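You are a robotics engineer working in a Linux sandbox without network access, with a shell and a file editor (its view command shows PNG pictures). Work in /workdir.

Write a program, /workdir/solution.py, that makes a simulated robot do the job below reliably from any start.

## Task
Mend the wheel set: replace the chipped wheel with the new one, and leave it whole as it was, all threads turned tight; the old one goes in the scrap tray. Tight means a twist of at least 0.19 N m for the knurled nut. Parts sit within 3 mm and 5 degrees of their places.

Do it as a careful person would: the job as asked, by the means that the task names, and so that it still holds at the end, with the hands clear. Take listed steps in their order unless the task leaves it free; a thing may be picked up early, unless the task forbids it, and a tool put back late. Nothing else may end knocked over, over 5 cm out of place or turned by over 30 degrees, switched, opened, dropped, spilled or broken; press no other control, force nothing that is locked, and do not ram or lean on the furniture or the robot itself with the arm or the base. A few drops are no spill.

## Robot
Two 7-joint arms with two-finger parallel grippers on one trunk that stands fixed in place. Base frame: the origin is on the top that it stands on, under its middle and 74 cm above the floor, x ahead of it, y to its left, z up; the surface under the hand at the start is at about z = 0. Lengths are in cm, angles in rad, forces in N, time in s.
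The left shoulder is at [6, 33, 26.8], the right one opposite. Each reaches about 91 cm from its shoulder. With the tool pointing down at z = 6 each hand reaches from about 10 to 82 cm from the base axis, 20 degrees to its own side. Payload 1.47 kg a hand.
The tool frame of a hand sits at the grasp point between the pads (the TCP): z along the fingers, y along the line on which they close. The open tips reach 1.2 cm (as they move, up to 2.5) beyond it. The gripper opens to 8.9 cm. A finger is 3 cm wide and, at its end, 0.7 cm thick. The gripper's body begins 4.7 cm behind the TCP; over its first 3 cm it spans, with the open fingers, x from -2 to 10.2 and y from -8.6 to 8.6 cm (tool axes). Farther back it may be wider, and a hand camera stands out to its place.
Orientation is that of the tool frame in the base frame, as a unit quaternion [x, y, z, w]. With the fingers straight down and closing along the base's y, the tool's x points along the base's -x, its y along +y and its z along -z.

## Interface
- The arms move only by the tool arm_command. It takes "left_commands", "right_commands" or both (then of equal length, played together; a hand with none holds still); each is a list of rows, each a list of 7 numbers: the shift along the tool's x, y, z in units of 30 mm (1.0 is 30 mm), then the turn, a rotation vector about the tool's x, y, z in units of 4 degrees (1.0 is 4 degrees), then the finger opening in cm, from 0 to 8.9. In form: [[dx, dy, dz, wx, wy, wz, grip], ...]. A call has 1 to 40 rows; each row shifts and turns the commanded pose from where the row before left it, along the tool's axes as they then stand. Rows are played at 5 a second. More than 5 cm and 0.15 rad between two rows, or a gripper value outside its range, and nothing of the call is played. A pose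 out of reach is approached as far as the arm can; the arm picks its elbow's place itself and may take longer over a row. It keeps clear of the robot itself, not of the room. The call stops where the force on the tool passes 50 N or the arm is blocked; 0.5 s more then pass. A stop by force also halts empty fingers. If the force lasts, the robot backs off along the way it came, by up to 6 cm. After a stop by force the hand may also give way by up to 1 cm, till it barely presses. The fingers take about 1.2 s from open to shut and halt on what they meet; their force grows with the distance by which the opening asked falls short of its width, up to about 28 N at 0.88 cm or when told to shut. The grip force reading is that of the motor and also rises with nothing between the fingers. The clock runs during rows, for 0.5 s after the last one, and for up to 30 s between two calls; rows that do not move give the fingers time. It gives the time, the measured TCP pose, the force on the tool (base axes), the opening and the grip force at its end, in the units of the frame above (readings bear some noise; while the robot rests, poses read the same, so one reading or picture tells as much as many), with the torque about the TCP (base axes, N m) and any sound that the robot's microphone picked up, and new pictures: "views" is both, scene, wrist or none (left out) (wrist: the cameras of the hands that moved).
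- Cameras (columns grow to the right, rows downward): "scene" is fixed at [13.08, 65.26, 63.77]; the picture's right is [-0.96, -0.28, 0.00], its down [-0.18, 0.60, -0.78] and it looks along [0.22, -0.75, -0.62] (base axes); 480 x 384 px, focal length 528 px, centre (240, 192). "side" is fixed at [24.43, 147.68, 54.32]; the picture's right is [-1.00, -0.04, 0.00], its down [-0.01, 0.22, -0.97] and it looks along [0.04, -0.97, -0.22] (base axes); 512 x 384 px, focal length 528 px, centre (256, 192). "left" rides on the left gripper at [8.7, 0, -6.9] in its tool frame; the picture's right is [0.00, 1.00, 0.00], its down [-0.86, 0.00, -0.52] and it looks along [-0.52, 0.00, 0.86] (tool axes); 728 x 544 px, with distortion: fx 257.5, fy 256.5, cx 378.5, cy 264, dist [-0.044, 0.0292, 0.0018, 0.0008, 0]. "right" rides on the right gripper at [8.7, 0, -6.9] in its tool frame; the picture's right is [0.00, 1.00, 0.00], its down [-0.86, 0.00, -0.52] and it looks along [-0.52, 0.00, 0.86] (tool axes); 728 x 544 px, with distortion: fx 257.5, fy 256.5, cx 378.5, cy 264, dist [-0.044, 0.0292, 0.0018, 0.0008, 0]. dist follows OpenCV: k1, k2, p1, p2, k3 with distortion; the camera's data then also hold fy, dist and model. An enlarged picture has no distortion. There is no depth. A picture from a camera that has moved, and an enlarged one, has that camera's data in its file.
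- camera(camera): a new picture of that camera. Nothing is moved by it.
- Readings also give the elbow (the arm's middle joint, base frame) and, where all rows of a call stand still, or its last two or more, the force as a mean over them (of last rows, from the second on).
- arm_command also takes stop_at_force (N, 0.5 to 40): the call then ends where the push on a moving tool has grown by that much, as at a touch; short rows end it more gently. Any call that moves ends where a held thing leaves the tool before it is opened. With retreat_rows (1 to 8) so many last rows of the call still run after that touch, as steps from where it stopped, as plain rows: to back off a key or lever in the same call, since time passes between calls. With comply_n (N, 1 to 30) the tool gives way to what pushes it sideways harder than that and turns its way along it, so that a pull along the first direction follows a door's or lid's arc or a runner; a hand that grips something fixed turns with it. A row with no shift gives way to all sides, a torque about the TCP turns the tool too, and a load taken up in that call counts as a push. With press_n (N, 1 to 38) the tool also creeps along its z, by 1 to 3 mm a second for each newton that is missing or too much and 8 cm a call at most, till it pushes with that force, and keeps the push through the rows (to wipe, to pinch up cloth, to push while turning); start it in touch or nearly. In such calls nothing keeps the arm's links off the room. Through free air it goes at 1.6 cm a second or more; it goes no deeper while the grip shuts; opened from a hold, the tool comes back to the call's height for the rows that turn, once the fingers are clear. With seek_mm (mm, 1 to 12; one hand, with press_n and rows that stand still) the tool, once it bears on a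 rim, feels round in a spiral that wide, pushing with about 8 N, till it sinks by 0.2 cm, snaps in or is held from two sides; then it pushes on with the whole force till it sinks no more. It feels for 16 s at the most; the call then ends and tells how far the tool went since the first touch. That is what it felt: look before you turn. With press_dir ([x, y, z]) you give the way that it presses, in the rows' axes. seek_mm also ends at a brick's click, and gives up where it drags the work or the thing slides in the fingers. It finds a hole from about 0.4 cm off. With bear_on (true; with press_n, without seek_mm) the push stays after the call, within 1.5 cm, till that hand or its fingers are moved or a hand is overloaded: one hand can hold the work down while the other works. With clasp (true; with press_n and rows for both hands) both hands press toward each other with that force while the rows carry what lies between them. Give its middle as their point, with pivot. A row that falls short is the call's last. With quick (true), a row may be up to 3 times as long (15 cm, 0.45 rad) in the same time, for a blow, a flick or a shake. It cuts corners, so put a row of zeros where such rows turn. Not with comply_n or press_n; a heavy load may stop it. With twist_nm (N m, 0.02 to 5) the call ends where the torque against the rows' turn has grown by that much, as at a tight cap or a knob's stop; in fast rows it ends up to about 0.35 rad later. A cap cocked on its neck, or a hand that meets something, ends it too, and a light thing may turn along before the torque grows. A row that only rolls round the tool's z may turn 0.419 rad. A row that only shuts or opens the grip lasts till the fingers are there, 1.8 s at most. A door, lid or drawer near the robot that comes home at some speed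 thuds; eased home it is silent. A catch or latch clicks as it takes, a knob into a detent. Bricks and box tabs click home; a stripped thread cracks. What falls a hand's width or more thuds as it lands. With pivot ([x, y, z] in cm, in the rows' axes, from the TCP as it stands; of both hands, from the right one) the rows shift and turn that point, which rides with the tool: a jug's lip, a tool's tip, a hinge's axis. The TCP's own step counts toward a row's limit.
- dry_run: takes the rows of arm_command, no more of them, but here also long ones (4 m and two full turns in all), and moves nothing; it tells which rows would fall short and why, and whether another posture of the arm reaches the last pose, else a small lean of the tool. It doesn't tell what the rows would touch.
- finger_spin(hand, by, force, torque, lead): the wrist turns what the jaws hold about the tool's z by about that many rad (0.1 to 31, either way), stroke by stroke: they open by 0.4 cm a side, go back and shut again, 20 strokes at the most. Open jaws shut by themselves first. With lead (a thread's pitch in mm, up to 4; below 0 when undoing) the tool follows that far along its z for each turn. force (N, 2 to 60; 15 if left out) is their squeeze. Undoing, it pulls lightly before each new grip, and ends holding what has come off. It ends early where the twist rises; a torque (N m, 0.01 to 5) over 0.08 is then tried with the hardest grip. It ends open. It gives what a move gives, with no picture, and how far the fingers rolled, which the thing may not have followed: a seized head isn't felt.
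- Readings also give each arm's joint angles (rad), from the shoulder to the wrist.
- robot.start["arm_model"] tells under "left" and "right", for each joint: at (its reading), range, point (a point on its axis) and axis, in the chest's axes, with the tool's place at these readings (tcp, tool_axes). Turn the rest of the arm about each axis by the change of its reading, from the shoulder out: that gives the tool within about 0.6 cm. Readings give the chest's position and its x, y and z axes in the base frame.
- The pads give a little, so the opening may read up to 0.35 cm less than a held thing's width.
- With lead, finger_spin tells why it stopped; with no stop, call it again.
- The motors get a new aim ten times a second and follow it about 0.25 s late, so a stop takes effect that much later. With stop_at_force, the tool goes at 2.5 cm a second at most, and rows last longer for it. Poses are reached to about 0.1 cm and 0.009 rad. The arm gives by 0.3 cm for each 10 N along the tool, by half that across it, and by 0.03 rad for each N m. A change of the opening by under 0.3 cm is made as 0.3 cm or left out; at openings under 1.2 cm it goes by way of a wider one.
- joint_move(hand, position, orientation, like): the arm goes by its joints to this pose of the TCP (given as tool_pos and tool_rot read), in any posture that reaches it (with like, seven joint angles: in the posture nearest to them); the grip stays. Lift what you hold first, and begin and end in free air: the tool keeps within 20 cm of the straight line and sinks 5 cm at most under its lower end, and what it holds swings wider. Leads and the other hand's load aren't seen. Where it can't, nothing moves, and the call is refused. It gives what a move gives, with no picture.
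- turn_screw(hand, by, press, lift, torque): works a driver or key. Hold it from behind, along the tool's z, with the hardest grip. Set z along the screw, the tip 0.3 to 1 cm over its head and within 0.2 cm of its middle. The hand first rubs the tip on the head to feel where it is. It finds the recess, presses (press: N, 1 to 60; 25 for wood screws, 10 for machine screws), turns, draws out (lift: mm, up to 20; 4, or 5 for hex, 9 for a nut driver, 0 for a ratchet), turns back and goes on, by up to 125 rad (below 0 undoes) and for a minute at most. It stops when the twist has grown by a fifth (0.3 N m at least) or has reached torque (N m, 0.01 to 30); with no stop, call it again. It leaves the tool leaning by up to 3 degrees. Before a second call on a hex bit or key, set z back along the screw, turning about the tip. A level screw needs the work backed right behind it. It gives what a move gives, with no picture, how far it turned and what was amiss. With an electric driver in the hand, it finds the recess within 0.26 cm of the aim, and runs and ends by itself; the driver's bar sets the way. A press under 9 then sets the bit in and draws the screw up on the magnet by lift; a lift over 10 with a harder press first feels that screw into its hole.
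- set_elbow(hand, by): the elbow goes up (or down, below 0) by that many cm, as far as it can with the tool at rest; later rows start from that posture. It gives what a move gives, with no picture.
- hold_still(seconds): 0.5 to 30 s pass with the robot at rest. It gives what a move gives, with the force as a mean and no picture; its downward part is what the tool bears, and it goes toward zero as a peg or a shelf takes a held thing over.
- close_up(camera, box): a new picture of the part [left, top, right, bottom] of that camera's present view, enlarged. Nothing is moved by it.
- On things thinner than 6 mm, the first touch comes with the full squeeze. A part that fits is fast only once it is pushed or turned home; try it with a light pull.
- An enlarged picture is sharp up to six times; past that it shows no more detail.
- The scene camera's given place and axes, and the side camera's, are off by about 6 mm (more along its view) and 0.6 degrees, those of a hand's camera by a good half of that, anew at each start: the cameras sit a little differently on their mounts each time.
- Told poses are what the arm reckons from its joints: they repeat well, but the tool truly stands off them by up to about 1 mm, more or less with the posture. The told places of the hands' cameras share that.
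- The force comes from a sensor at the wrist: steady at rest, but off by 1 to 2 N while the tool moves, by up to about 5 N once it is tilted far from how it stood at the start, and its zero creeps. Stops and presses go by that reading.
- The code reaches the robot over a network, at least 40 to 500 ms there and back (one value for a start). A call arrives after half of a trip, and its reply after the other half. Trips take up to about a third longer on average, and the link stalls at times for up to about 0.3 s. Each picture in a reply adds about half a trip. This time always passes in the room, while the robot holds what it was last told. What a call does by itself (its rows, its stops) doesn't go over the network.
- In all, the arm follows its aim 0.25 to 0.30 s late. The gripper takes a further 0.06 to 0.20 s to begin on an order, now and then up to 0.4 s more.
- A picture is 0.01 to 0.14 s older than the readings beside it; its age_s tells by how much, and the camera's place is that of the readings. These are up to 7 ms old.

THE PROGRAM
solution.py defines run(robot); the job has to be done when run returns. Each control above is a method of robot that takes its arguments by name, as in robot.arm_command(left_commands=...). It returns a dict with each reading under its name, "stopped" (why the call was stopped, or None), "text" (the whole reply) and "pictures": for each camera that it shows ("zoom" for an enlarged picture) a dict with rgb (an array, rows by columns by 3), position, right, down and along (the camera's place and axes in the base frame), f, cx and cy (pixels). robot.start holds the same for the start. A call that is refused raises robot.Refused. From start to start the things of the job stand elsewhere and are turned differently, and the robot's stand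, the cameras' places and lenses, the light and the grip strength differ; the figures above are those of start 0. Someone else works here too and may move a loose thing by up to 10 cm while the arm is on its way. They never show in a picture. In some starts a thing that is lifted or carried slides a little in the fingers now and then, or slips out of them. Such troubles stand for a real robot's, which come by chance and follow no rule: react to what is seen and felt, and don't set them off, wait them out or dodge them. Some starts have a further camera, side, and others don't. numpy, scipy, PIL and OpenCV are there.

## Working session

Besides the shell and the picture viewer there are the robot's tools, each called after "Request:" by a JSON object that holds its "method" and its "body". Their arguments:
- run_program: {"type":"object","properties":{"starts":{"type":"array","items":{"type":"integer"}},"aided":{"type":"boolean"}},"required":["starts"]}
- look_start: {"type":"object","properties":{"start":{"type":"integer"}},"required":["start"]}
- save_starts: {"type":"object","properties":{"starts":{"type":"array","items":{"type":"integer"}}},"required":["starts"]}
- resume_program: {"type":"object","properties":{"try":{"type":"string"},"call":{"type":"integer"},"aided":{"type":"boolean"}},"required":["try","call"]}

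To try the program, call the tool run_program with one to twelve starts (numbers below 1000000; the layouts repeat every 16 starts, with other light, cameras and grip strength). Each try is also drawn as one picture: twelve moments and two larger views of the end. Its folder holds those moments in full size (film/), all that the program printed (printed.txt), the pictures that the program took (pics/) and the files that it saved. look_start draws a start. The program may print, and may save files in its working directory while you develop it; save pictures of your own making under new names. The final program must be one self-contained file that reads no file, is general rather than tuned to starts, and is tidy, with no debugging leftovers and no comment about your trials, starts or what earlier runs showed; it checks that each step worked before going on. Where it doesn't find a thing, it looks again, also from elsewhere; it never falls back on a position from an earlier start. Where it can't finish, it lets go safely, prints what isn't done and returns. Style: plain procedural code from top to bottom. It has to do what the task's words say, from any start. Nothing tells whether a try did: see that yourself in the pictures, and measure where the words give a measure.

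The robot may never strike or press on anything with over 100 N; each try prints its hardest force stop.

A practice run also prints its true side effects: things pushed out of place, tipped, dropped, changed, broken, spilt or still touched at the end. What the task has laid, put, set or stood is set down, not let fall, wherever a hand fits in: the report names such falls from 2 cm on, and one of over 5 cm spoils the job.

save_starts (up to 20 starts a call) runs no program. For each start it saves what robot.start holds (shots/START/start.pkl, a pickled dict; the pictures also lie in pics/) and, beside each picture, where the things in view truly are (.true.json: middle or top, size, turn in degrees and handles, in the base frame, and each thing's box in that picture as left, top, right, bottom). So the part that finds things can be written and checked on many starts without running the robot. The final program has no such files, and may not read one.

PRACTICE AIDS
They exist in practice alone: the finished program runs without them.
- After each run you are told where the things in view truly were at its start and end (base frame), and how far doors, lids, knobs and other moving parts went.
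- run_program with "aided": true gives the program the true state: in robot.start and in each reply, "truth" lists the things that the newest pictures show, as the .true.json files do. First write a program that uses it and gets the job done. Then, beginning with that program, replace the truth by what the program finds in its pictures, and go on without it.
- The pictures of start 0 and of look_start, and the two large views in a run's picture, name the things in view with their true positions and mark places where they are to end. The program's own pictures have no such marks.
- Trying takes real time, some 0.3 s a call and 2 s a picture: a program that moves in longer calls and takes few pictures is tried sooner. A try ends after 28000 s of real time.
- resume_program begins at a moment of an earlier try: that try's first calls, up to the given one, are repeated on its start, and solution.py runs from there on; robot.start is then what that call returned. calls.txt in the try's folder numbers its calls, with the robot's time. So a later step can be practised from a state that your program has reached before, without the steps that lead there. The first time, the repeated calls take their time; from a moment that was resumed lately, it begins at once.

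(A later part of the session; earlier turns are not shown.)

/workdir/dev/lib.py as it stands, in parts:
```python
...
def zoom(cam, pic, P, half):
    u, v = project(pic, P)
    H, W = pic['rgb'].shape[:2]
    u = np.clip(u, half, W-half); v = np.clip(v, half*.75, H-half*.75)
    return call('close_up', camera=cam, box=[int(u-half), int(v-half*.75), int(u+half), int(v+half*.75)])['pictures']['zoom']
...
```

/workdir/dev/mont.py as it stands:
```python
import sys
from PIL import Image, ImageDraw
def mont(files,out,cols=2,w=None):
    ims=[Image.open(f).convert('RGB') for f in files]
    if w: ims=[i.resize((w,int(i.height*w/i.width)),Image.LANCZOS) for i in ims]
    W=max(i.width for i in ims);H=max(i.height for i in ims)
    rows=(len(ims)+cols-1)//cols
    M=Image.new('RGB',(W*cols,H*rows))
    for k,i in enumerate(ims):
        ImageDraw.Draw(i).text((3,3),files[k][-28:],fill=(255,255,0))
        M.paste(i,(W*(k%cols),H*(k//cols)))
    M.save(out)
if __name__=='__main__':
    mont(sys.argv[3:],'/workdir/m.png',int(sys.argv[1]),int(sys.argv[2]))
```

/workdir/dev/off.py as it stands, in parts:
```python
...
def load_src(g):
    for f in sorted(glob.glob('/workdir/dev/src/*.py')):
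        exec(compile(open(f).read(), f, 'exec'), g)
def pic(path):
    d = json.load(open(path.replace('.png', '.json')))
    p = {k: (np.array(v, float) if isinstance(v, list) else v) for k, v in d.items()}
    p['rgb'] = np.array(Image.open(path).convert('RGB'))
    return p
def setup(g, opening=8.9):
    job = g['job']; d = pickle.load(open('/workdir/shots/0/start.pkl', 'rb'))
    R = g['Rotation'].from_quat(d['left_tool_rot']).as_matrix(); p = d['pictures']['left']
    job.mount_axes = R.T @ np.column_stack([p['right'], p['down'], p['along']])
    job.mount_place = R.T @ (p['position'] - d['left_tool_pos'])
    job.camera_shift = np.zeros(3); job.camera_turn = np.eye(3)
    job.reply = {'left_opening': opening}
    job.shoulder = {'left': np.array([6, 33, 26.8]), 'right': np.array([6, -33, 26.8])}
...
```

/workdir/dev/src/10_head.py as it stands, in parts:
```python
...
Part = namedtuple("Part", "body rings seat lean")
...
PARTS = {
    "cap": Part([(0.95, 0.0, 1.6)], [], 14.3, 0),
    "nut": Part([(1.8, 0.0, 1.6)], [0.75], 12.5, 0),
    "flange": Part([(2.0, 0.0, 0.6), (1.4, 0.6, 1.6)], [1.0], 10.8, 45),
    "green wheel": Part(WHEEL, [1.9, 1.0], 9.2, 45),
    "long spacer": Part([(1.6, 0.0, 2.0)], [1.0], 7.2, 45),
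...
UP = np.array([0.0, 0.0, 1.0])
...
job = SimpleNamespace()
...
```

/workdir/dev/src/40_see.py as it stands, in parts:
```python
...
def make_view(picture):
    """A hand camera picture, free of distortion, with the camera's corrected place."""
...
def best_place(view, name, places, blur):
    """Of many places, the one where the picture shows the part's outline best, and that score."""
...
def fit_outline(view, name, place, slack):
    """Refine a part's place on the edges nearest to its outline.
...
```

Request:
{"method": "run_program", "body": {"starts": [17,21,23], "aided": true}}

```text
start 17: the program ran to its end; ended at 52 s after 43 calls; force stops 0; side effects: none; picture: runs/014_start17/film.png
truly, at the start (base frame, cm): new wheel middle [32.7, -25.3, 0.8], turned 74.0 degrees; white wheel middle [21.0, -20.0, 6.4], turned -90.0 degrees; long spacer middle [21.0, -20.0, 8.2], turned -90.0 degrees; green wheel middle [21.0, -20.0, 10.0], turned -90.0 degrees; clamping flange middle [21.0, -20.0, 11.6], turned -90.0 degrees; knurled nut middle [21.0, -20.0, 13.3], turned -90.0 degrees; thread cap middle [21.0, -20.0, 15.2], turned -90.0 degrees; chipped wheel middle [21.0, -20.0, 3.6], turned -90.0 degrees; scrap tray top [22.0, 0.0, 0.4], turned -90.0 degrees; leaflet middle [56.4, -25.5, 13.3], turned -108.0 degrees; scrap tray middle [22.0, 0.0, 1.4], turned -90.0 degrees
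truly, at the end (base frame, cm): new wheel middle [32.7, -25.3, 0.8], turned 74.0 degrees; short spacer middle [21.0, -20.0, 5.0], turned -90.0 degrees; white wheel middle [21.0, -20.0, 6.4], turned -90.0 degrees; long spacer middle [21.0, -20.0, 8.2], turned -90.0 degrees; green wheel middle [21.0, -20.0, 10.0], turned -90.0 degrees; clamping flange middle [21.0, -20.0, 11.6], turned -90.0 degrees; knurled nut middle [21.0, -20.0, 13.3], turned -90.0 degrees; thread cap middle [21.0, -20.0, 15.2], turned -90.0 degrees; chipped wheel middle [21.0, -20.0, 3.6], turned -90.0 degrees; scrap tray top [22.0, 0.0, 0.4], turned -90.0 degrees; scrap tray middle [22.0, 0.0, 1.4], turned -90.0 degrees; leaflet middle [56.4, -25.5, 13.3], turned -108.0 degrees; intake test valve middle [16.5, -112.1, 5.9], turned -90.0 degrees
  
# 20 close_up close_view
# 21  t24 [21.0, -20.0, 20.31] az-151/0 F [0.0, 0.1, -0.1] Tz 0.0 o 0.0 23.3 q [ 0.3  0.4 -0.1  1.1 -1.3]  
# 22  t25 [21.0, -20.02, 20.65] az-151/0 F [0.0, 0.2, -0.1] Tz 0.0 o 0.0 22.8 q [ 0.3  0.4 -0.1  1.1 -1.3]  
# 23  t26 [21.0, -20.02, 20.89] az-151/0 F [0.0, 0.2, -0.1] Tz 0.0 o 0.0 22.9 q [ 0.3  0.4 -0.1  1.1 -1.3]  
# 24  t28 [21.01, -20.0, 21.17] az-151/0 F [0.2, 0.2, -0.1] Tz 0.0 o 0.0 22.8 q [ 0.3  0.4 -0.1  1.1 -1.3]  
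# 25  t29 [20.98, -19.98, 21.49] az-151/0 F [0.1, 0.2, 0.0] Tz 0.01 o 0.0 22.9 q [ 0.3  0.4 -0.1  1.1 -1.3]  
# 26  t30 [21.0, -20.03, 21.76] az-151/0 F [0.2, -0.1, -0.1] Tz 0.0 o 0.0 22.5 q [ 0.3  0.4 -0.1  1.2 -1.3]  
# 27  t32 [21.01, -20.04, 22.09] az-151/0 F [0.1, -0.1, -0.1] Tz -0.01 o 0.0 22.8 q [ 0.3  0.4 -0.1  1.2 -1.3]  
# 28  t32 [21.01, -20.03, 22.37] az-151/0 F [-0.2, 0.1, 0.1] Tz 0.0 o 0.0 22.8 q [ 0.3  0.4 -0.1  1.2 -1.3]  
# 29  t34 [21.01, -19.99, 23.02] az-151/0 F [0.0, 0.0, 0.0] Tz -0.01 o 0.0 22.9 q [ 0.3  0.4 -0.1  1.2 -1.3]  
# 30 close_up close_view
# 31  t38 [21.05, -19.97, 19.85] az-151/0 F [-0.1, 0.3, 0.0] Tz 0.0 o 0.0 22.9 q [ 0.3  0.4 -0.1  1.1 -1.3]  
# 32 set_fingers t39 [21.04, -19.99, 19.85] az-151/0 F [-0.2, 0.1, -0.1] Tz 0.0 o 3.47 0.0 q [ 0.3  0.4 -0.1  1.1 -1.3]  
# 33  t40 [21.04, -19.99, 19.86] az-151/0 F [-0.1, 0.2, -0.1] Tz 0.0 o 3.47 0.0 q [ 0.3  0.4 -0.1  1.1 -1.3]  
# 34 set_fingers t42 [21.04, -19.99, 19.85] az-151/0 F [0.0, 0.2, -0.2] Tz 0.01 o 0.0 22.9 q [ 0.3  0.4 -0.1  1.1 -1.3]  
# 35  t44 [21.04, -19.99, 19.85] az-151/0 F [-0.1, 0.2, -0.1] Tz 0.0 o 0.0 22.8 q [ 0.3  0.4 -0.1  1.1 -1.3]  
# 36  t45 [21.04, -19.99, 19.85] az-151/0 F [-0.2, 0.1, -0.1] Tz 0.0 o 0.0 22.6 q [ 0.3  0.4 -0.1  1.1 -1.3]  
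# 37  t46 [21.04, -19.99, 19.85] az-151/0 F [0.0, 0.2, 0.0] Tz 0.0 o 0.0 22.5 q [ 0.3  0.4 -0.1  1.1 -1.3]  
# 38  t47 [21.04, -19.99, 19.85] az-151/0 F [-0.1, 0.0, 0.0] Tz 0.0 o 0.0 23.3 q [ 0.3  0.4 -0.1  1.1 -1.3]  
# 39  t48 [21.04, -19.99, 19.85] az-151/0 F [-0.2, 0.1, 0.0] Tz 0.0 o 0.0 22.7 q [ 0.3  0.4 -0.1  1.1 -1.3]  
# 40  t49 [21.04, -19.99, 19.85] az-151/0 F [-0.2, 0.1, -0.1] Tz 0.0 o 0.0 23.2 q [ 0.3  0.4 -0.1  1.1 -1.3]  
# 41  t50 [21.04, -19.99, 19.85] az-151/0 F [-0.2, 0.2, -0.1] Tz 0.0 o 0.0 22.6 q [ 0.3  0.4 -0.1  1.1 -1.3]  
# 42  t51 [21.04, -19.99, 19.85] az-151/0 F [-0.2, 0.2, 0.0] Tz 0.0 o 0.0 22.6 q [ 0.3  0.4 -0.1  1.1 -1.3]  
# 43  t52 [20.99, -19.97, 25.64] az-151/0 F [-0.3, 0.2, 0.1] Tz 0.0 o 0.0 22.7 q [ 0.3  0.4 -0.1  1.2 -1.3]

start 21: the program ran to its end; ended at 66 s after 43 calls; force stops 0; side effects: none; picture: runs/014_start21/film.png
truly, at the start (base frame, cm): new wheel middle [25.7, -13.1, 0.8], turned -143.0 degrees; short spacer middle [16.0, -15.0, 5.0], turned -90.0 degrees; white wheel middle [16.0, -15.0, 6.4], turned -90.0 degrees; long spacer middle [16.0, -15.0, 8.2], turned -90.0 degrees; green wheel middle [16.0, -15.0, 10.0], turned -90.0 degrees; clamping flange middle [16.0, -15.0, 11.6], turned -90.0 degrees; knurled nut middle [16.0, -15.0, 13.3], turned -90.0 degrees; thread cap middle [16.0, -15.0, 15.2], turned -90.0 degrees; chipped wheel middle [16.0, -15.0, 3.6], turned -90.0 degrees; scrap tray top [17.0, 5.0, 0.4], turned -90.0 degrees; leaflet middle [46.5, -13.9, 13.3], turned -82.0 degrees; dressing stick carton middle [48.0, -62.0, 3.0], turned -83.0 degrees
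truly, at the end (base frame, cm): new wheel middle [25.7, -13.1, 0.8], turned -143.0 degrees; short spacer middle [16.0, -15.0, 5.0], turned -90.0 degrees; white wheel middle [16.0, -15.0, 6.4], turned -90.0 degrees; long spacer middle [16.0, -15.0, 8.2], turned -90.0 degrees; green wheel middle [16.0, -15.0, 10.0], turned -90.0 degrees; clamping flange middle [16.0, -15.0, 11.6], turned -90.0 degrees; knurled nut middle [16.0, -15.0, 13.3], turned -90.0 degrees; thread cap middle [16.0, -15.0, 15.2], turned -90.0 degrees; chipped wheel middle [16.0, -15.0, 3.6], turned -90.0 degrees; scrap tray top [17.0, 5.0, 0.4], turned -90.0 degrees; scrap tray middle [17.0, 5.0, 1.4], turned -90.0 degrees; leaflet middle [46.5, -13.9, 13.3], turned -82.0 degrees; intake test valve middle [11.5, -107.1, 5.9], turned -90.0 degrees; intake test valve middle [11.5, -111.7, 5.9], turned -90.0 degrees
  
# 20 close_up close_view
# 21  t38 [15.97, -14.95, 19.46] az-105/0 F [0.2, 0.4, -0.1] Tz 0.01 o 0.0 22.6 q [ 0.1  0.5 -0.1  1.  -0.4]  
# 22  t39 [15.98, -14.93, 19.83] az-105/0 F [0.0, 0.3, -0.1] Tz 0.01 o 0.0 22.8 q [ 0.1  0.6 -0.1  1.  -0.4]  
# 23  t40 [15.97, -14.92, 20.12] az-105/0 F [0.3, 0.4, -0.4] Tz 0.01 o 0.0 22.9 q [ 0.1  0.6 -0.1  1.  -0.4]  
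# 24  t41 [15.95, -14.97, 20.44] az-105/0 F [0.1, 0.4, -0.2] Tz 0.01 o 0.0 22.1 q [ 0.1  0.6 -0.1  1.1 -0.4]  
# 25  t42 [15.96, -14.96, 20.66] az-105/0 F [-0.1, 0.2, -0.4] Tz 0.0 o 0.0 22.6 q [ 0.1  0.6 -0.1  1.1 -0.4]  
# 26  t44 [15.96, -14.97, 20.96] az-105/0 F [0.1, 0.3, -0.4] Tz 0.01 o 0.0 22.5 q [ 0.1  0.6 -0.1  1.1 -0.4]  
# 27  t45 [15.94, -14.96, 21.29] az-105/0 F [-0.1, 0.4, -0.2] Tz 0.0 o 0.0 22.7 q [ 0.1  0.6 -0.1  1.1 -0.4]  
# 28  t46 [15.96, -14.93, 21.57] az-105/0 F [-0.1, 0.6, -0.2] Tz 0.0 o 0.0 22.7 q [ 0.1  0.6 -0.1  1.1 -0.4]  
# 29  t47 [15.93, -14.91, 22.19] az-105/0 F [0.1, 0.5, -0.3] Tz 0.01 o 0.0 23.2 q [ 0.1  0.6 -0.   1.1 -0.4]  
# 30 close_up close_view
# 31  t52 [16.0, -14.96, 19.09] az-105/0 F [-0.1, 0.2, -0.3] Tz 0.0 o 0.0 23.2 q [ 0.1  0.6 -0.1  1.  -0.4]  
# 32 set_fingers t53 [16.0, -14.96, 19.09] az-105/0 F [0.1, 0.4, -0.3] Tz 0.01 o 3.49 0.2 q [ 0.1  0.6 -0.1  1.  -0.4]  
# 33  t54 [15.98, -14.95, 19.71] az-105/0 F [0.3, 0.3, -0.3] Tz 0.01 o 3.49 0.0 q [ 0.1  0.6 -0.1  1.  -0.4]  
# 34 set_fingers t55 [15.98, -14.94, 19.69] az-105/0 F [0.1, 0.3, -0.2] Tz 0.01 o 0.0 23.0 q [ 0.1  0.6 -0.1  1.  -0.4]  
# 35  t58 [16.0, -14.93, 19.11] az-105/0 F [0.1, 0.4, 0.0] Tz 0.0 o 0.0 22.5 q [ 0.1  0.6 -0.1  1.  -0.4]  
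# 36  t59 [16.0, -14.93, 19.11] az-105/0 F [0.3, 0.6, 0.0] Tz 0.01 o 0.0 22.5 q [ 0.1  0.6 -0.1  1.  -0.4]  
# 37  t60 [16.0, -14.93, 19.11] az-105/0 F [0.4, 0.1, -0.1] Tz 0.01 o 0.0 22.2 q [ 0.1  0.6 -0.1  1.  -0.4]  
# 38  t61 [16.0, -14.93, 19.11] az-105/0 F [0.3, 0.4, 0.0] Tz 0.01 o 0.0 22.5 q [ 0.1  0.6 -0.1  1.  -0.4]  
# 39  t62 [16.0, -14.93, 19.11] az-105/0 F [0.2, 0.2, -0.2] Tz 0.01 o 0.0 22.4 q [ 0.1  0.6 -0.1  1.  -0.4]  
# 40  t63 [16.0, -14.93, 19.11] az-105/0 F [0.3, 0.4, -0.1] Tz 0.0 o 0.0 22.7 q [ 0.1  0.6 -0.1  1.  -0.4]  
# 41  t64 [16.0, -14.93, 19.11] az-105/0 F [0.3, 0.3, -0.1] Tz 0.0 o 0.0 22.9 q [ 0.1  0.6 -0.1  1.  -0.4]  
# 42  t65 [16.0, -14.93, 19.11] az-105/0 F [0.5, 0.2, -0.1] Tz 0.01 o 0.0 22.7 q [ 0.1  0.6 -0.1  1.  -0.4]  
# 43  t66 [15.93, -14.92, 24.8] az-105/0 F [0.2, 0.1, -0.1] Tz 0.01 o 0.0 22.4 q [ 0.1  0.6 -0.   1.2 -0.4]

start 23: the program ran to its end; ended at 68 s after 35 calls; force stops 0; side effects: none; picture: runs/014_start23/film.png
truly, at the start (base frame, cm): new wheel middle [8.9, -14.0, 0.8], turned 57.0 degrees; short spacer middle [21.0, -10.0, 5.0], turned -90.0 degrees; white wheel middle [21.0, -10.0, 6.4], turned -90.0 degrees; long spacer middle [21.0, -10.0, 8.2], turned -90.0 degrees; green wheel middle [21.0, -10.0, 10.0], turned -90.0 degrees; clamping flange middle [21.0, -10.0, 11.6], turned -90.0 degrees; knurled nut middle [21.0, -10.0, 13.3], turned -90.0 degrees; thread cap middle [21.0, -10.0, 15.2], turned -90.0 degrees; chipped wheel middle [21.0, -10.0, 3.6], turned -90.0 degrees; scrap tray top [22.0, 10.0, 0.4], turned -90.0 degrees; leaflet middle [45.2, 1.5, 13.3], turned -90.0 degrees; scrap tray middle [22.0, 10.0, 1.4], turned -90.0 degrees
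truly, at the end (base frame, cm): new wheel middle [8.9, -14.0, 0.8], turned 57.0 degrees; short spacer middle [21.0, -10.0, 5.0], turned -90.0 degrees; white wheel middle [21.0, -10.0, 6.4], turned -90.0 degrees; long spacer middle [21.0, -10.0, 8.2], turned -90.0 degrees; green wheel middle [21.0, -10.0, 10.0], turned -90.0 degrees; clamping flange middle [21.0, -10.0, 11.6], turned -90.0 degrees; knurled nut middle [21.0, -10.0, 13.3], turned -90.0 degrees; thread cap middle [21.0, -10.0, 15.2], turned -90.0 degrees; chipped wheel middle [21.0, -10.0, 3.6], turned -90.0 degrees; scrap tray top [22.0, 10.0, 0.4], turned -90.0 degrees; scrap tray middle [22.0, 10.0, 1.4], turned -90.0 degrees; leaflet middle [45.2, 1.5, 13.3], turned -90.0 degrees; intake test valve middle [16.5, -102.1, 5.9], turned -90.0 degrees; intake test valve middle [16.5, -106.7, 5.9], turned -90.0 degrees; exhaust test valve middle [16.5, -111.3, 5.9], turned -90.0 degrees
lose_up close_view
# 11  t21 [20.99, -10.08, 20.0] az-150/45 F [0.2, -0.3, -0.6] Tz 0.0 o 8.87 0.1 q [-0.   0.6  0.   1.  -2.1]  
err [-0.01 -0.08  0.  ]
# 12 close_up close_view
# 13  t30 [21.0, -9.98, 20.01] az-190/0 F [0.0, -0.3, -0.3] Tz 0.0 o 8.87 0.1 q [-0.   0.6  0.   1.   2.1]  
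err [0.   0.02 0.01]
# 14 close_up close_view
# 15  t35 [21.04, -10.02, 19.97] az50/0 F [0.4, -0.2, -0.4] Tz 0.0 o 8.87 0.1 q [-0.   0.6  0.   1.   0. ]  
err [ 0.04 -0.02 -0.03]
# 16 close_up close_view
# 17  t38 [20.99, -9.98, 20.02] az-70/0 F [-0.1, -0.6, -0.2] Tz 0.0 o 3.48 0.0 q [-0.   0.6  0.   1.  -0.6]  
# 18  t40 [20.91, -9.99, 16.91] az-105/0 F [0.2, -0.4, -0.4] Tz 0.0 o 3.48 0.0 q [ 0.   0.6 -0.   0.9 -0.6]  
# 19 set_fingers t42 [21.03, -10.04, 16.94] az-105/0 F [2.3, -1.5, -0.4] Tz 0.01 o 1.88 28.2 q [ 0.   0.6 -0.   0.9 -0.6]  
# 20 close_up close_view
# 21  t44 [21.03, -10.03, 16.95] az-105/0 F [2.5, -4.1, -6.0] Tz 0.01 o 1.88 27.7 q [ 0.   0.6 -0.   0.9 -0.6]  
# 22  t45 [21.03, -10.03, 16.96] az-105/0 F [3.6, -6.9, -11.5] Tz 0.0 o 1.88 27.8 q [ 0.   0.6 -0.   0.9 -0.6]  
# 23  t47 [21.0, -10.0, 17.78] az-105/0 F [0.2, -0.5, -0.4] Tz 0.0 o 1.88 28.3 q [ 0.   0.6 -0.   1.  -0.6]  ['heard: pop']
# 24  t49 [21.01, -10.02, 19.85] az-105/0 F [0.2, -0.2, -0.4] Tz 0.0 o 1.88 27.9 q [-0.   0.6  0.   1.  -0.6]  
# 25 close_up close_view
# 26  t54 [21.01, -10.06, 17.04] az-105/0 F [0.2, 2.2, 9.4] Tz -0.01 o 1.88 28.0 q [ 0.   0.6 -0.   0.9 -0.6]  
# 27 set_fingers t56 [20.99, -10.04, 17.05] az-105/0 F [0.4, -0.5, -0.4] Tz -0.01 o 3.48 0.0 q [ 0.   0.6 -0.   0.9 -0.6]  
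# 28  t57 [21.0, -9.99, 19.48] az-105/0 F [0.7, -0.6, -0.3] Tz 0.0 o 3.48 0.0 q [-0.   0.6  0.   1.  -0.6]  
# 29 set_fingers t59 [20.99, -10.01, 19.47] az-105/0 F [0.3, -0.6, -0.4] Tz 0.0 o 0.0 22.3 q [-0.   0.6  0.   1.  -0.6]  
# 30  t62 [21.03, -10.06, 18.56] az-105/0 F [0.5, -0.4, 0.3] Tz 0.0 o 0.0 21.6 q [ 0.   0.6  0.   1.  -0.6] TOUCH 8 : 
# 31  t63 [21.01, -10.05, 18.55] az-105/0 F [1.1, -0.3, 3.1] Tz 0.0 o 0.0 21.7 q [-0.   0.6  0.   1.  -0.6]  
# 32  t64 [21.04, -10.08, 18.53] az-105/0 F [0.1, 2.3, 9.0] Tz 0.01 o 0.0 21.9 q [ 0.   0.6  0.   1.  -0.6]  
# 33  t66 [21.05, -10.1, 18.52] az-105/0 F [-0.7, 4.2, 13.3] Tz 0.0 o 0.0 21.9 q [ 0.   0.6  0.   1.  -0.6]  
# 34  t67 [21.09, -10.06, 18.41] az-105/0 F [-1.3, 6.4, 16.1] Tz 0.0 o 0.0 22.4 q [ 0.   0.6 -0.   1.  -0.6]  ['heard: snap']
# 35  t68 [21.0, -9.95, 22.06] az-105/0 F [-0.2, -0.4, -0.4] Tz 0.0 o 0.0 23.0 q [-0.1  0.6  0.   1.1 -0.6]
```

```bash
cd /workdir; head -20 runs/014_start17/printed.txt | cut -c1-330; head -22 runs/014_start21/printed.txt | cut -c1-330; ls -la --time-style=full-iso runs/014_start*/printed.txt
```

```text
# 1 park_right_arm t4 [38.67, -6.15, 31.53] az-180/0 F [0.2, -0.4, 0.2] Tz 0.0 o 8.87 0.1 q [ 0.1  0.2 -0.   1.4 -2.3]  
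[13.94, -87.96, 45.15] [-1.328, 0.525, -0.22, 0.66, 0.119, 1.96, 1.948] [9.5, -51.9, 49.61]
# 2  t6 [27.95, 8.0, 32.99] az-180/0 F [0.1, 0.0, 0.0] Tz -0.01 o 8.87 0.1 q [-0.3 -0.   0.4  1.7 -2.3]  
# 3 camera 
# 4  t9 [21.0, -12.03, 33.01] az-160/30 F [-0.2, 0.3, 0.0] Tz 0.01 o 8.87 0.0 q [-0.4  0.6  0.6  0.9 -0.8]  
# 5 camera 
# 6 close_up close_view
# 7  t11 [21.17, -19.5, 19.14] az-90/30 F [0.0, 0.1, 0.1] Tz 0.0 o 8.87 0.0 q [ 0.1  0.6  1.3  0.4 -1.7]  
err [ 0.03 -0.03 -0.02]
# 8 close_up close_view
# 9  t13 [21.43, -19.7, 19.22] az-105/45 F [-0.2, -0.2, -0.3] Tz -0.01 o 8.87 0.1 q [ 0.4  0.5  0.7  1.1 -2. ]  
err [-0.05  0.03  0.06]
# 10 close_up close_view
# 11  t16 [21.03, -19.99, 20.04] az-150/45 F [0.2, 0.2, -0.1] Tz 0.0 o 8.87 0.1 q [ 0.3  0.4 -0.1  1.1 -1.9]  
err [0.03 0.01 0.04]
# 12 close_up close_view
# 13  t18 [21.0, -20.06, 19.99] az-190/0 F [0.1, 0.1, -0.1] Tz 0.02 o 8.87 0.1 q [ 0.3  0.4 -0.1  1.1 -1.3]  ['left hand out of reach, approached as far as the arm can: row 7 (row 7: the arm would meet the other arm; short by 0.0 cm and 0.105 rad)']
err [0. 0. 0.]
# 14 close_up close_view
# 15  t19 [20.99, -20.05, 19.99] az-151/0 F [0.1, 0.0, -0.1] Tz 0.01 o 8.87 0.0 q [ 0.3  0.4 -0.1  1.1 -1.3]  ['left hand out of reach, approached as far as the arm can: row 1 (row 1: the arm would meet the other arm; short by 0.0 cm and 0.105 rad)']
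# 1 park_right_arm t4 [46.23, -1.58, 36.08] az-180/0 F [-0.1, -0.2, 0.1] Tz 0.0 o 8.9 0.0 q [ 0.2  0.2 -0.   1.5 -2.4]  
[13.95, -87.96, 45.18] [-1.332, 0.527, -0.211, 0.654, 0.115, 1.963, 1.599] [9.51, -51.91, 49.49]
# 2  t6 [28.01, 8.0, 33.02] az-180/0 F [0.3, -0.1, -0.4] Tz -0.05 o 8.9 0.0 q [-0.3  0.1  0.4  1.7 -2.3]  
# 3 camera 
# 4  t10 [21.1, -12.0, 32.96] az-160/30 F [0.4, 0.0, -0.5] Tz -0.04 o 8.9 0.1 q [-0.5  0.7  0.7  0.9 -0.9]  
# 5 camera 
# 6 close_up close_view
# 7  t12 [16.09, -14.54, 19.17] az-90/30 F [0.8, -0.1, -0.4] Tz -0.11 o 8.9 0.0 q [-0.2  0.6  1.5  0.4 -1.8]  
err [-0.05 -0.07  0.01]
# 8 close_up close_view
# 9  t15 [16.51, -14.73, 19.19] az-105/45 F [0.4, -0.1, -0.6] Tz -0.08 o 8.9 0.1 q [ 0.1  0.5  0.9  1.1 -2.1]  
err [ 0.03 -0.    0.03]
# 10 close_up close_view
# 11  t18 [15.97, -15.06, 20.04] az-150/45 F [0.2, 0.1, -0.1] Tz 0.0 o 8.9 0.0 q [ 0.1  0.6 -0.1  1.  -1.9]  
err [-0.03 -0.06  0.04]
# 12 close_up close_view
# 13  t26 [15.98, -15.01, 20.01] az-190/0 F [0.1, -0.1, 0.0] Tz 0.0 o 8.9 0.2 q [ 0.1  0.4 -0.   1.   2.3]  
err [-0.02 -0.01  0.01]
# 14 close_up close_view
# 15  t31 [15.99, -15.0, 19.99] az50/0 F [0.1, 0.5, -0.2] Tz 0.01 o 8.9 0.0 q [ 0.1  0.5 -0.1  1.   0.2]  
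err [-0.01  0.   -0.01]
# 16 close_up close_view
-rw-r--r-- 1 agent agent 4649 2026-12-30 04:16:20.325084510 +0000 runs/014_start17/printed.txt
-rw-r--r-- 1 agent agent 4251 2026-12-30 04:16:33.949083898 +0000 runs/014_start21/printed.txt
-rw-r--r-- 1 agent agent 3287 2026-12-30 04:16:42.701083505 +0000 runs/014_start23/printed.txt
```

```bash
cd /workdir; sed -n 22,27p runs/014_start21/printed.txt | cut -c1-430; sed -n 21,27p runs/014_start17/printed.txt | cut -c1-430; python3 dev/mont.py 4 450 runs/014_start21/pics/00[356]_[lz]*.png runs/014_start21/pics/0[01][02468]_zoom.png runs/014_start17/pics/00[35]_left.png runs/014_start23/pics/00[35]_left.png
```

```text
# 16 close_up close_view
# 17  t33 [16.04, -15.0, 19.98] az-70/0 F [0.0, 0.1, -0.2] Tz 0.01 o 3.49 0.0 q [ 0.1  0.5 -0.1  1.  -0.4]  
# 18  t34 [15.99, -14.96, 19.26] az-105/0 F [0.1, 0.3, -0.3] Tz 0.01 o 3.49 0.0 q [ 0.1  0.5 -0.1  1.  -0.4]  ['left hand out of reach, approached as far as the arm can: row 3 (row 3: the arm would meet the other arm; short by 0.4 cm and 0.0 rad)']
# 19 set_fingers t35 [15.99, -14.96, 19.26] az-105/0 F [0.0, 0.6, 0.1] Tz 0.01 o 0.0 22.3 q [ 0.1  0.5 -0.1  1.  -0.4]  
# 20 close_up close_view
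# 21  t38 [15.97, -14.95, 19.46] az-105/0 F [0.2, 0.4, -0.1] Tz 0.01 o 0.0 22.6 q [ 0.1  0.5 -0.1  1.  -0.4]  
err [0. 0. 0.]
# 16 close_up close_view
# 17  t21 [20.99, -20.04, 19.98] az-151/0 F [0.0, 0.1, 0.0] Tz 0.01 o 3.47 0.0 q [ 0.3  0.4 -0.1  1.1 -1.3]  ['left hand out of reach, approached as far as the arm can: row 1 (row 1: the arm would meet the other arm; short by 0.0 cm and 0.105 rad)']
# 18  t21 [21.0, -20.05, 19.98] az-151/0 F [0.0, 0.2, -0.1] Tz 0.01 o 3.47 0.0 q [ 0.3  0.4 -0.1  1.1 -1.3]  ['left hand out of reach, approached as far as the arm can: row 1 (row 1: the arm would meet the other arm; short by 0.4 cm and 0.105 rad)']
# 19 set_fingers t23 [21.0, -20.04, 19.98] az-151/0 F [0.1, 0.0, -0.1] Tz 0.01 o 0.0 22.8 q [ 0.3  0.4 -0.1  1.1 -1.3]  
# 20 close_up close_view
# 21  t24 [21.0, -20.0, 20.31] az-151/0 F [0.0, 0.1, -0.1] Tz 0.0 o 0.0 23.3 q [ 0.3  0.4 -0.1  1.1 -1.3]  Traceback (most recent call last):
  File "/workdir/dev/mont.py", line 14, in <module>
    mont(sys.argv[3:],'/workdir/m.png',int(sys.argv[1]),int(sys.argv[2]))
    ~~~~^^^^^^^^^^^^^^^^^^^^^^^^^^^^^^^^^^^^^^^^^^^^^^^^^^^^^^^^^^^^^^^^^
  File "/workdir/dev/mont.py", line 4, in mont
    ims=[Image.open(f).convert('RGB') for f in files]
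         ~~~~~~~~~~^^^
    fp = builtins.open(filename, "rb")
FileNotFoundError: [Errno 2] No such file or directory: 'runs/014_start17/pics/00[35]_left.png'
```

View /workdir/m.png

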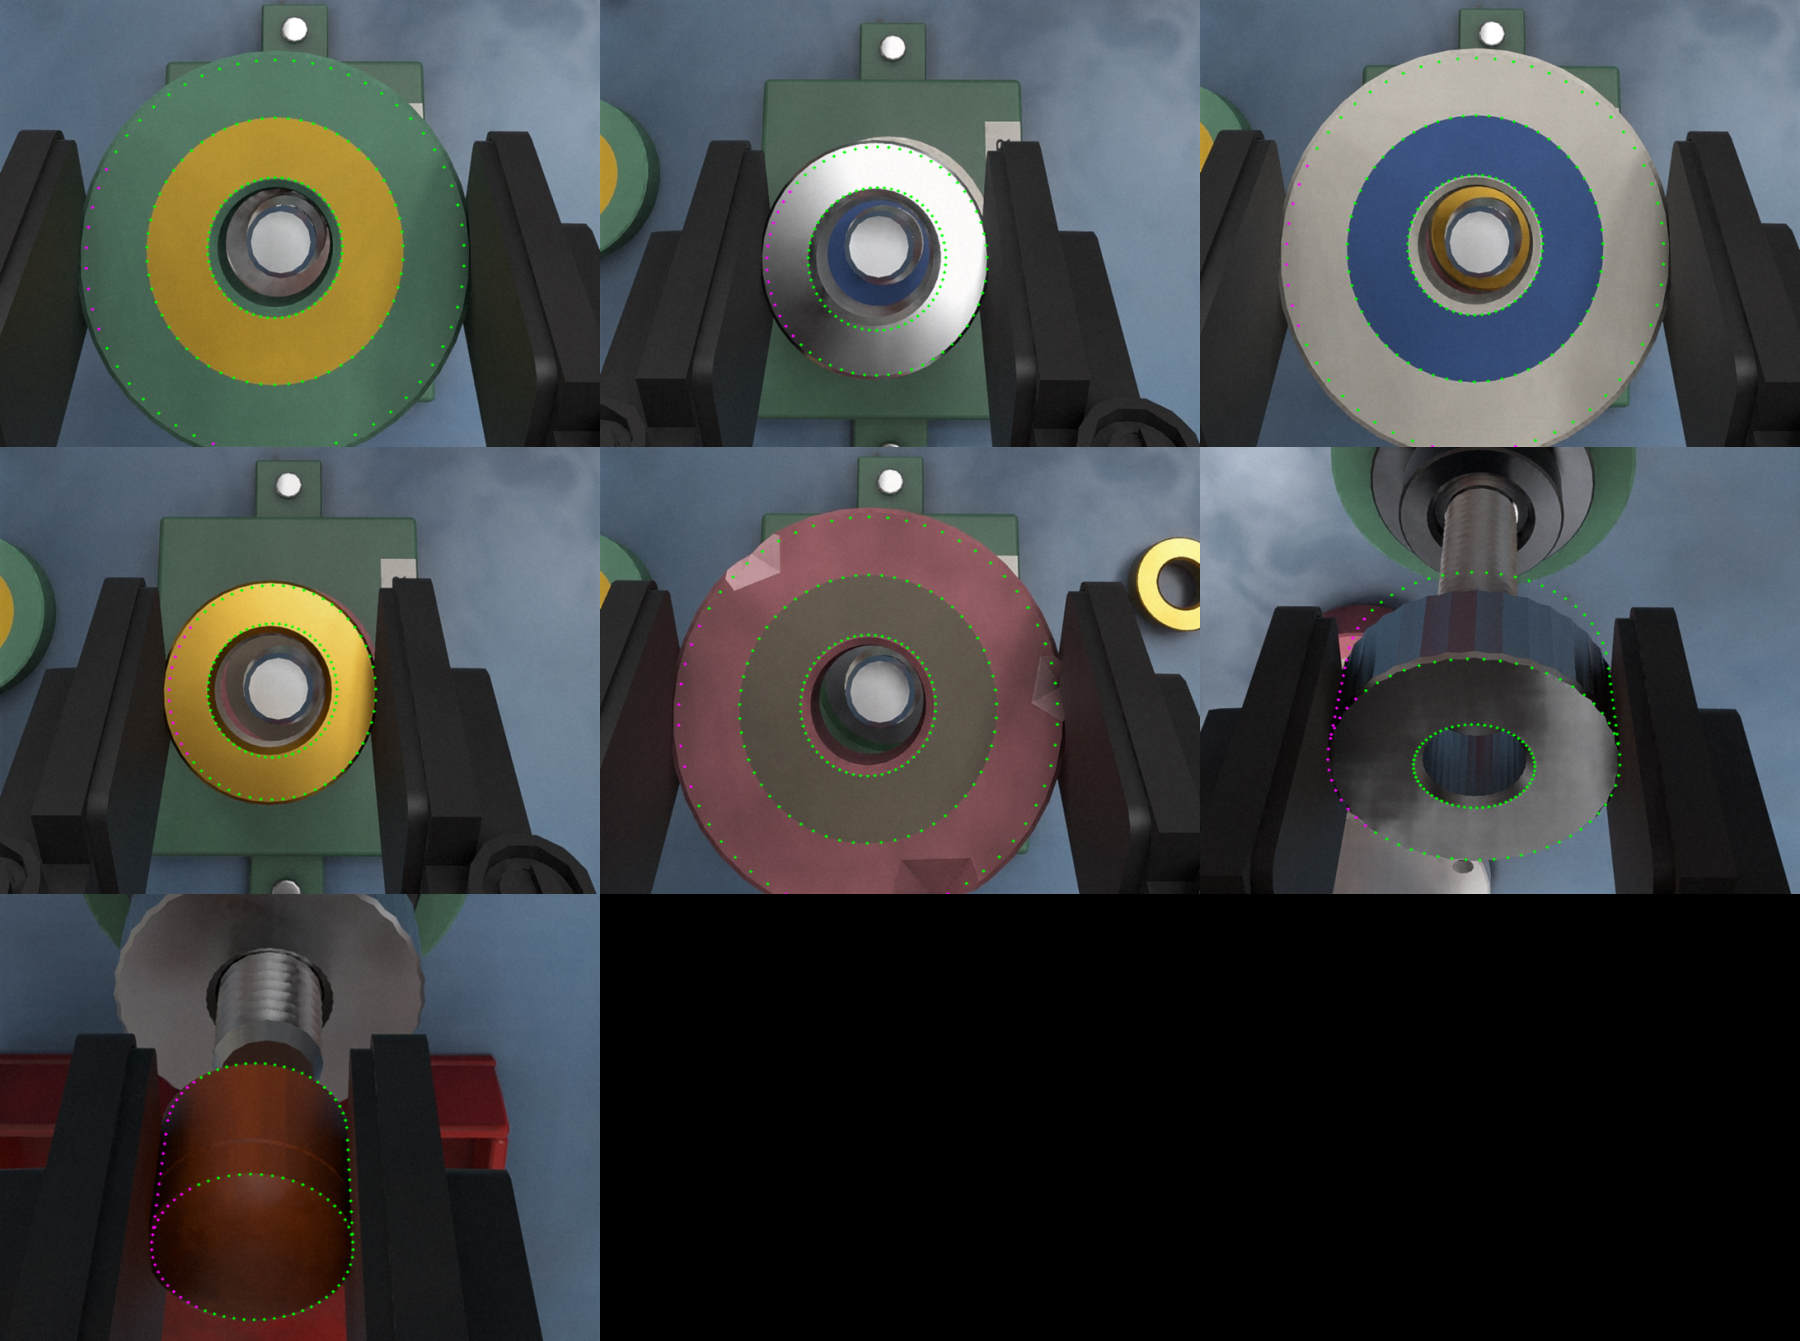

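```bash
cd /workdir; ls runs/014_start21/pics | grep png | tr '\n' ' '; rm m.png; python3 dev/mont.py 4 400 $(ls runs/014_start21/pics/*.png | grep -v 000_ | head -8) $(ls runs/014_start17/pics/*left.png runs/014_start23/pics/*left.png | grep -v 000_)
```

```text
000_left.png 000_right.png 000_scene.png 000_side.png 004_left.png 006_left.png 007_zoom.png 010_zoom.png 012_zoom.png 015_zoom.png 018_zoom.png 020_zoom.png 025_zoom.png 037_zoom.png 
```

View /workdir/m.png

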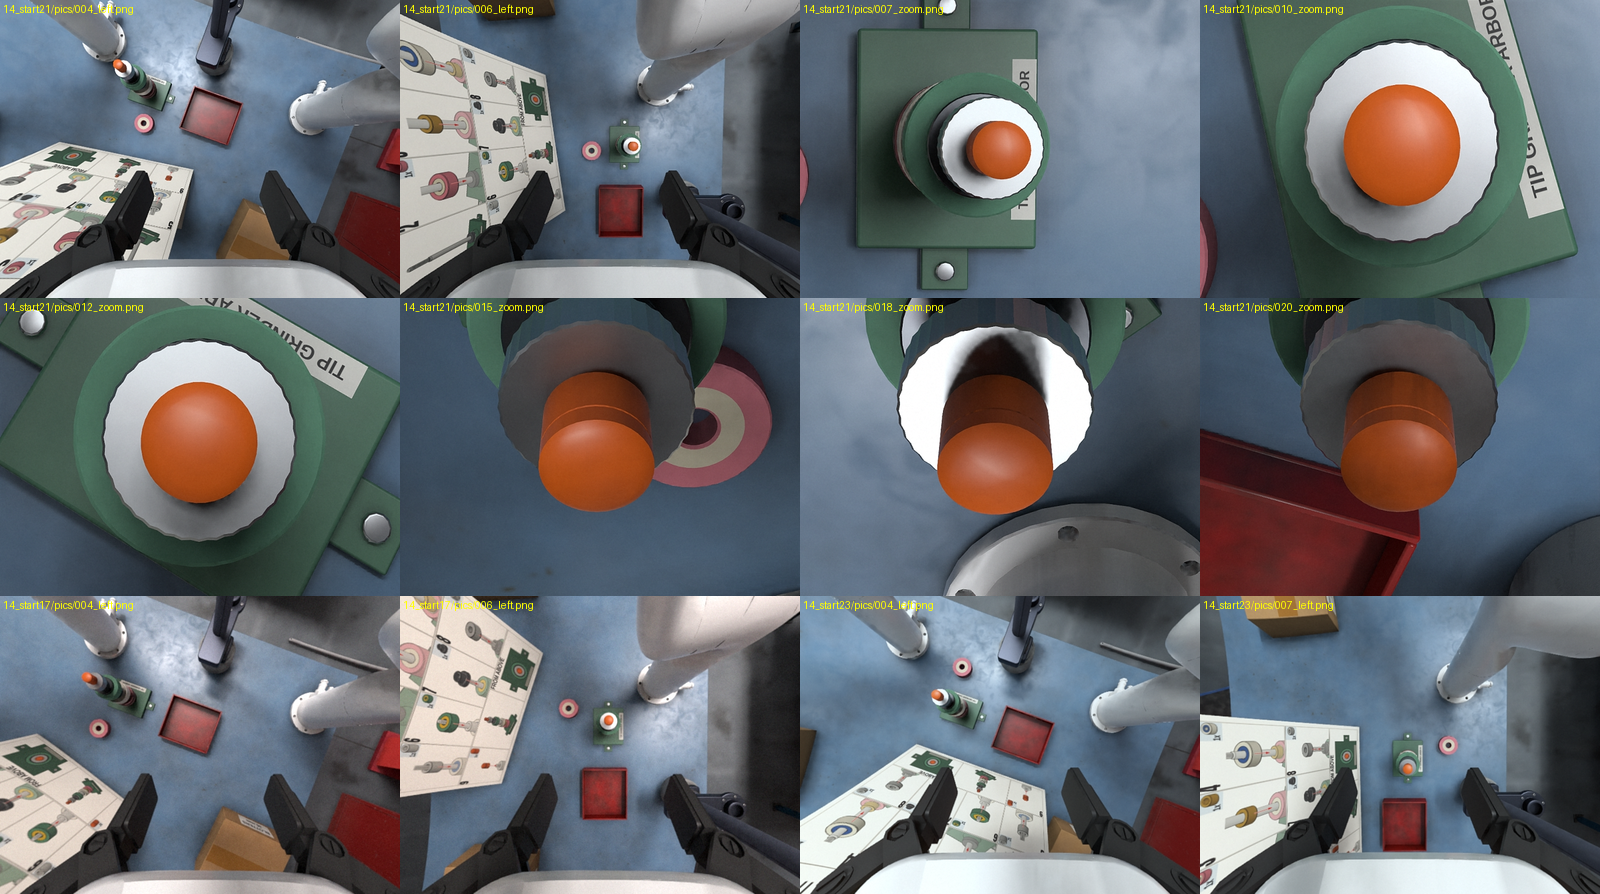

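```bash
cd /workdir && cat > dev/t2.py <<'E'
import sys; sys.path.insert(0,'/workdir/dev')
from off import *
load_src(globals()); setup(globals())
from scipy.optimize import least_squares
# joint fit of the cap's shape and the camera error, from the edge points
for run,S in (('014_start21',(16,-15)),('014_start23',(21,-10))):
    fs=sorted(glob.glob(f'runs/{run}/pics/*zoom.png'))[:6]
    for H in (1.5,1.55,1.6,1.65,1.7):
        PARTS['cap']=Part([(0.95,0,H)],[],14.3,0)
        job.camera_shift=np.zeros(3); job.camera_turn=np.eye(3)
        cap=np.array([*S,14.3]); x=np.r_[cap,np.zeros(6)]
        for it in range(2):
            obs=[];qs=[];ds=[]
            for f in fs:
                P=pic(f); v=make_view(P)
                g=np.stack(np.meshgrid(*[np.arange(-1,1.01,.08)]*2,[0]),-1).reshape(-1,3)
                b,s=best_place(v,'cap',x[:3]+g,4)
                p,_,q=fit_outline(v,'cap',b,[1,1,1,1e-4]); qs.append(q)
                told=np.column_stack([P['right'],P['down'],P['along']])
                obs.append((P['position'],told,(p+H/2*UP-v.position)@v.axes))
            def res(x,w=0.0):
                r=[]
                for pos,told,l in obs:
                    m=(x[:3]+H/2*UP-pos-told@x[3:6])@told@Rotation.from_rotvec(x[6:]).as_matrix()
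                    r+= list((m[:2]/m[2]-l[:2]/l[2])*l[2]/0.03)+[w*(m[2]-l[2])]
                return np.r_[r,x[3:6]/.4,x[6:]/.006,(x[2]-14.3)/.3]
            o=least_squares(res,x); x=o.x
            job.camera_shift=x[3:6]; job.camera_turn=Rotation.from_rotvec(x[6:]).as_matrix()
        print(run,H,x[:3],x[3:6],np.degrees(x[6:]),'rms',round(np.sqrt(np.mean(o.fun[:18]**2))*.03,3),'q',np.round(qs,2),'depth',res(x,1)[2:18:3])
E
python3 dev/t2.py
```

```text
014_start21 1.5 [ 15.96  -15.007  14.298] [ 0.044  0.029 -0.045] [-0.142  0.205  0.184] rms 0.006 q [1.   1.   1.   1.   0.98 1.  ] depth [0.089 0.147 0.143 0.131 0.128 0.117]
014_start21 1.55 [ 15.96  -15.007  14.247] [ 0.043  0.035 -0.036] [-0.13   0.208  0.181] rms 0.006 q [1.   1.   1.   0.93 0.85 0.9 ] depth [0.062 0.138 0.133 0.15  0.119 0.14 ]
014_start21 1.6 [ 15.96  -15.006  14.202] [ 0.043  0.042 -0.026] [-0.119  0.208  0.18 ] rms 0.006 q [1.   1.   1.   0.9  0.82 0.9 ] depth [0.02  0.122 0.117 0.142 0.137 0.134]
014_start21 1.65 [ 15.96  -15.006  14.155] [ 0.042  0.047 -0.017] [-0.11   0.213  0.177] rms 0.006 q [1.   1.   1.   0.86 0.82 0.85] depth [-0.006  0.111  0.105  0.139  0.128  0.123]
014_start21 1.7 [ 15.96  -15.006  14.109] [ 0.04   0.052 -0.009] [-0.101  0.22   0.175] rms 0.006 q [0.97 1.   1.   0.81 0.85 0.85] depth [-0.021  0.098  0.092  0.123  0.114  0.106]
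014_start23 1.5 [21.042 -9.944 14.326] [-0.106 -0.024 -0.015] [ 0.016 -0.088  0.064] rms 0.007 q [0.98 1.   1.   1.   0.96 1.  ] depth [-0.194 -0.12  -0.109 -0.143 -0.154 -0.123]
014_start23 1.55 [21.042 -9.945 14.281] [-0.106 -0.014  0.008] [ 0.03  -0.087  0.065] rms 0.006 q [0.98 1.   1.   0.9  0.84 0.89] depth [-0.252 -0.148 -0.135 -0.139 -0.186 -0.117]
014_start23 1.6 [21.042 -9.944 14.238] [-0.105 -0.003  0.029] [ 0.041 -0.09   0.069] rms 0.007 q [0.99 1.   1.   0.92 0.81 0.9 ] depth [-0.317 -0.178 -0.165 -0.161 -0.172 -0.136]
014_start23 1.65 [21.042 -9.944 14.199] [-0.104  0.006  0.052] [ 0.045 -0.091  0.069] rms 0.007 q [0.99 1.   1.   0.88 0.81 0.85] depth [-0.362 -0.21  -0.199 -0.188 -0.193 -0.175]
014_start23 1.7 [21.042 -9.944 14.159] [-0.104  0.014  0.076] [ 0.047 -0.09   0.071] rms 0.007 q [0.93 1.   1.   0.84 0.84 0.81] depth [-0.382 -0.244 -0.231 -0.223 -0.219 -0.205]
```

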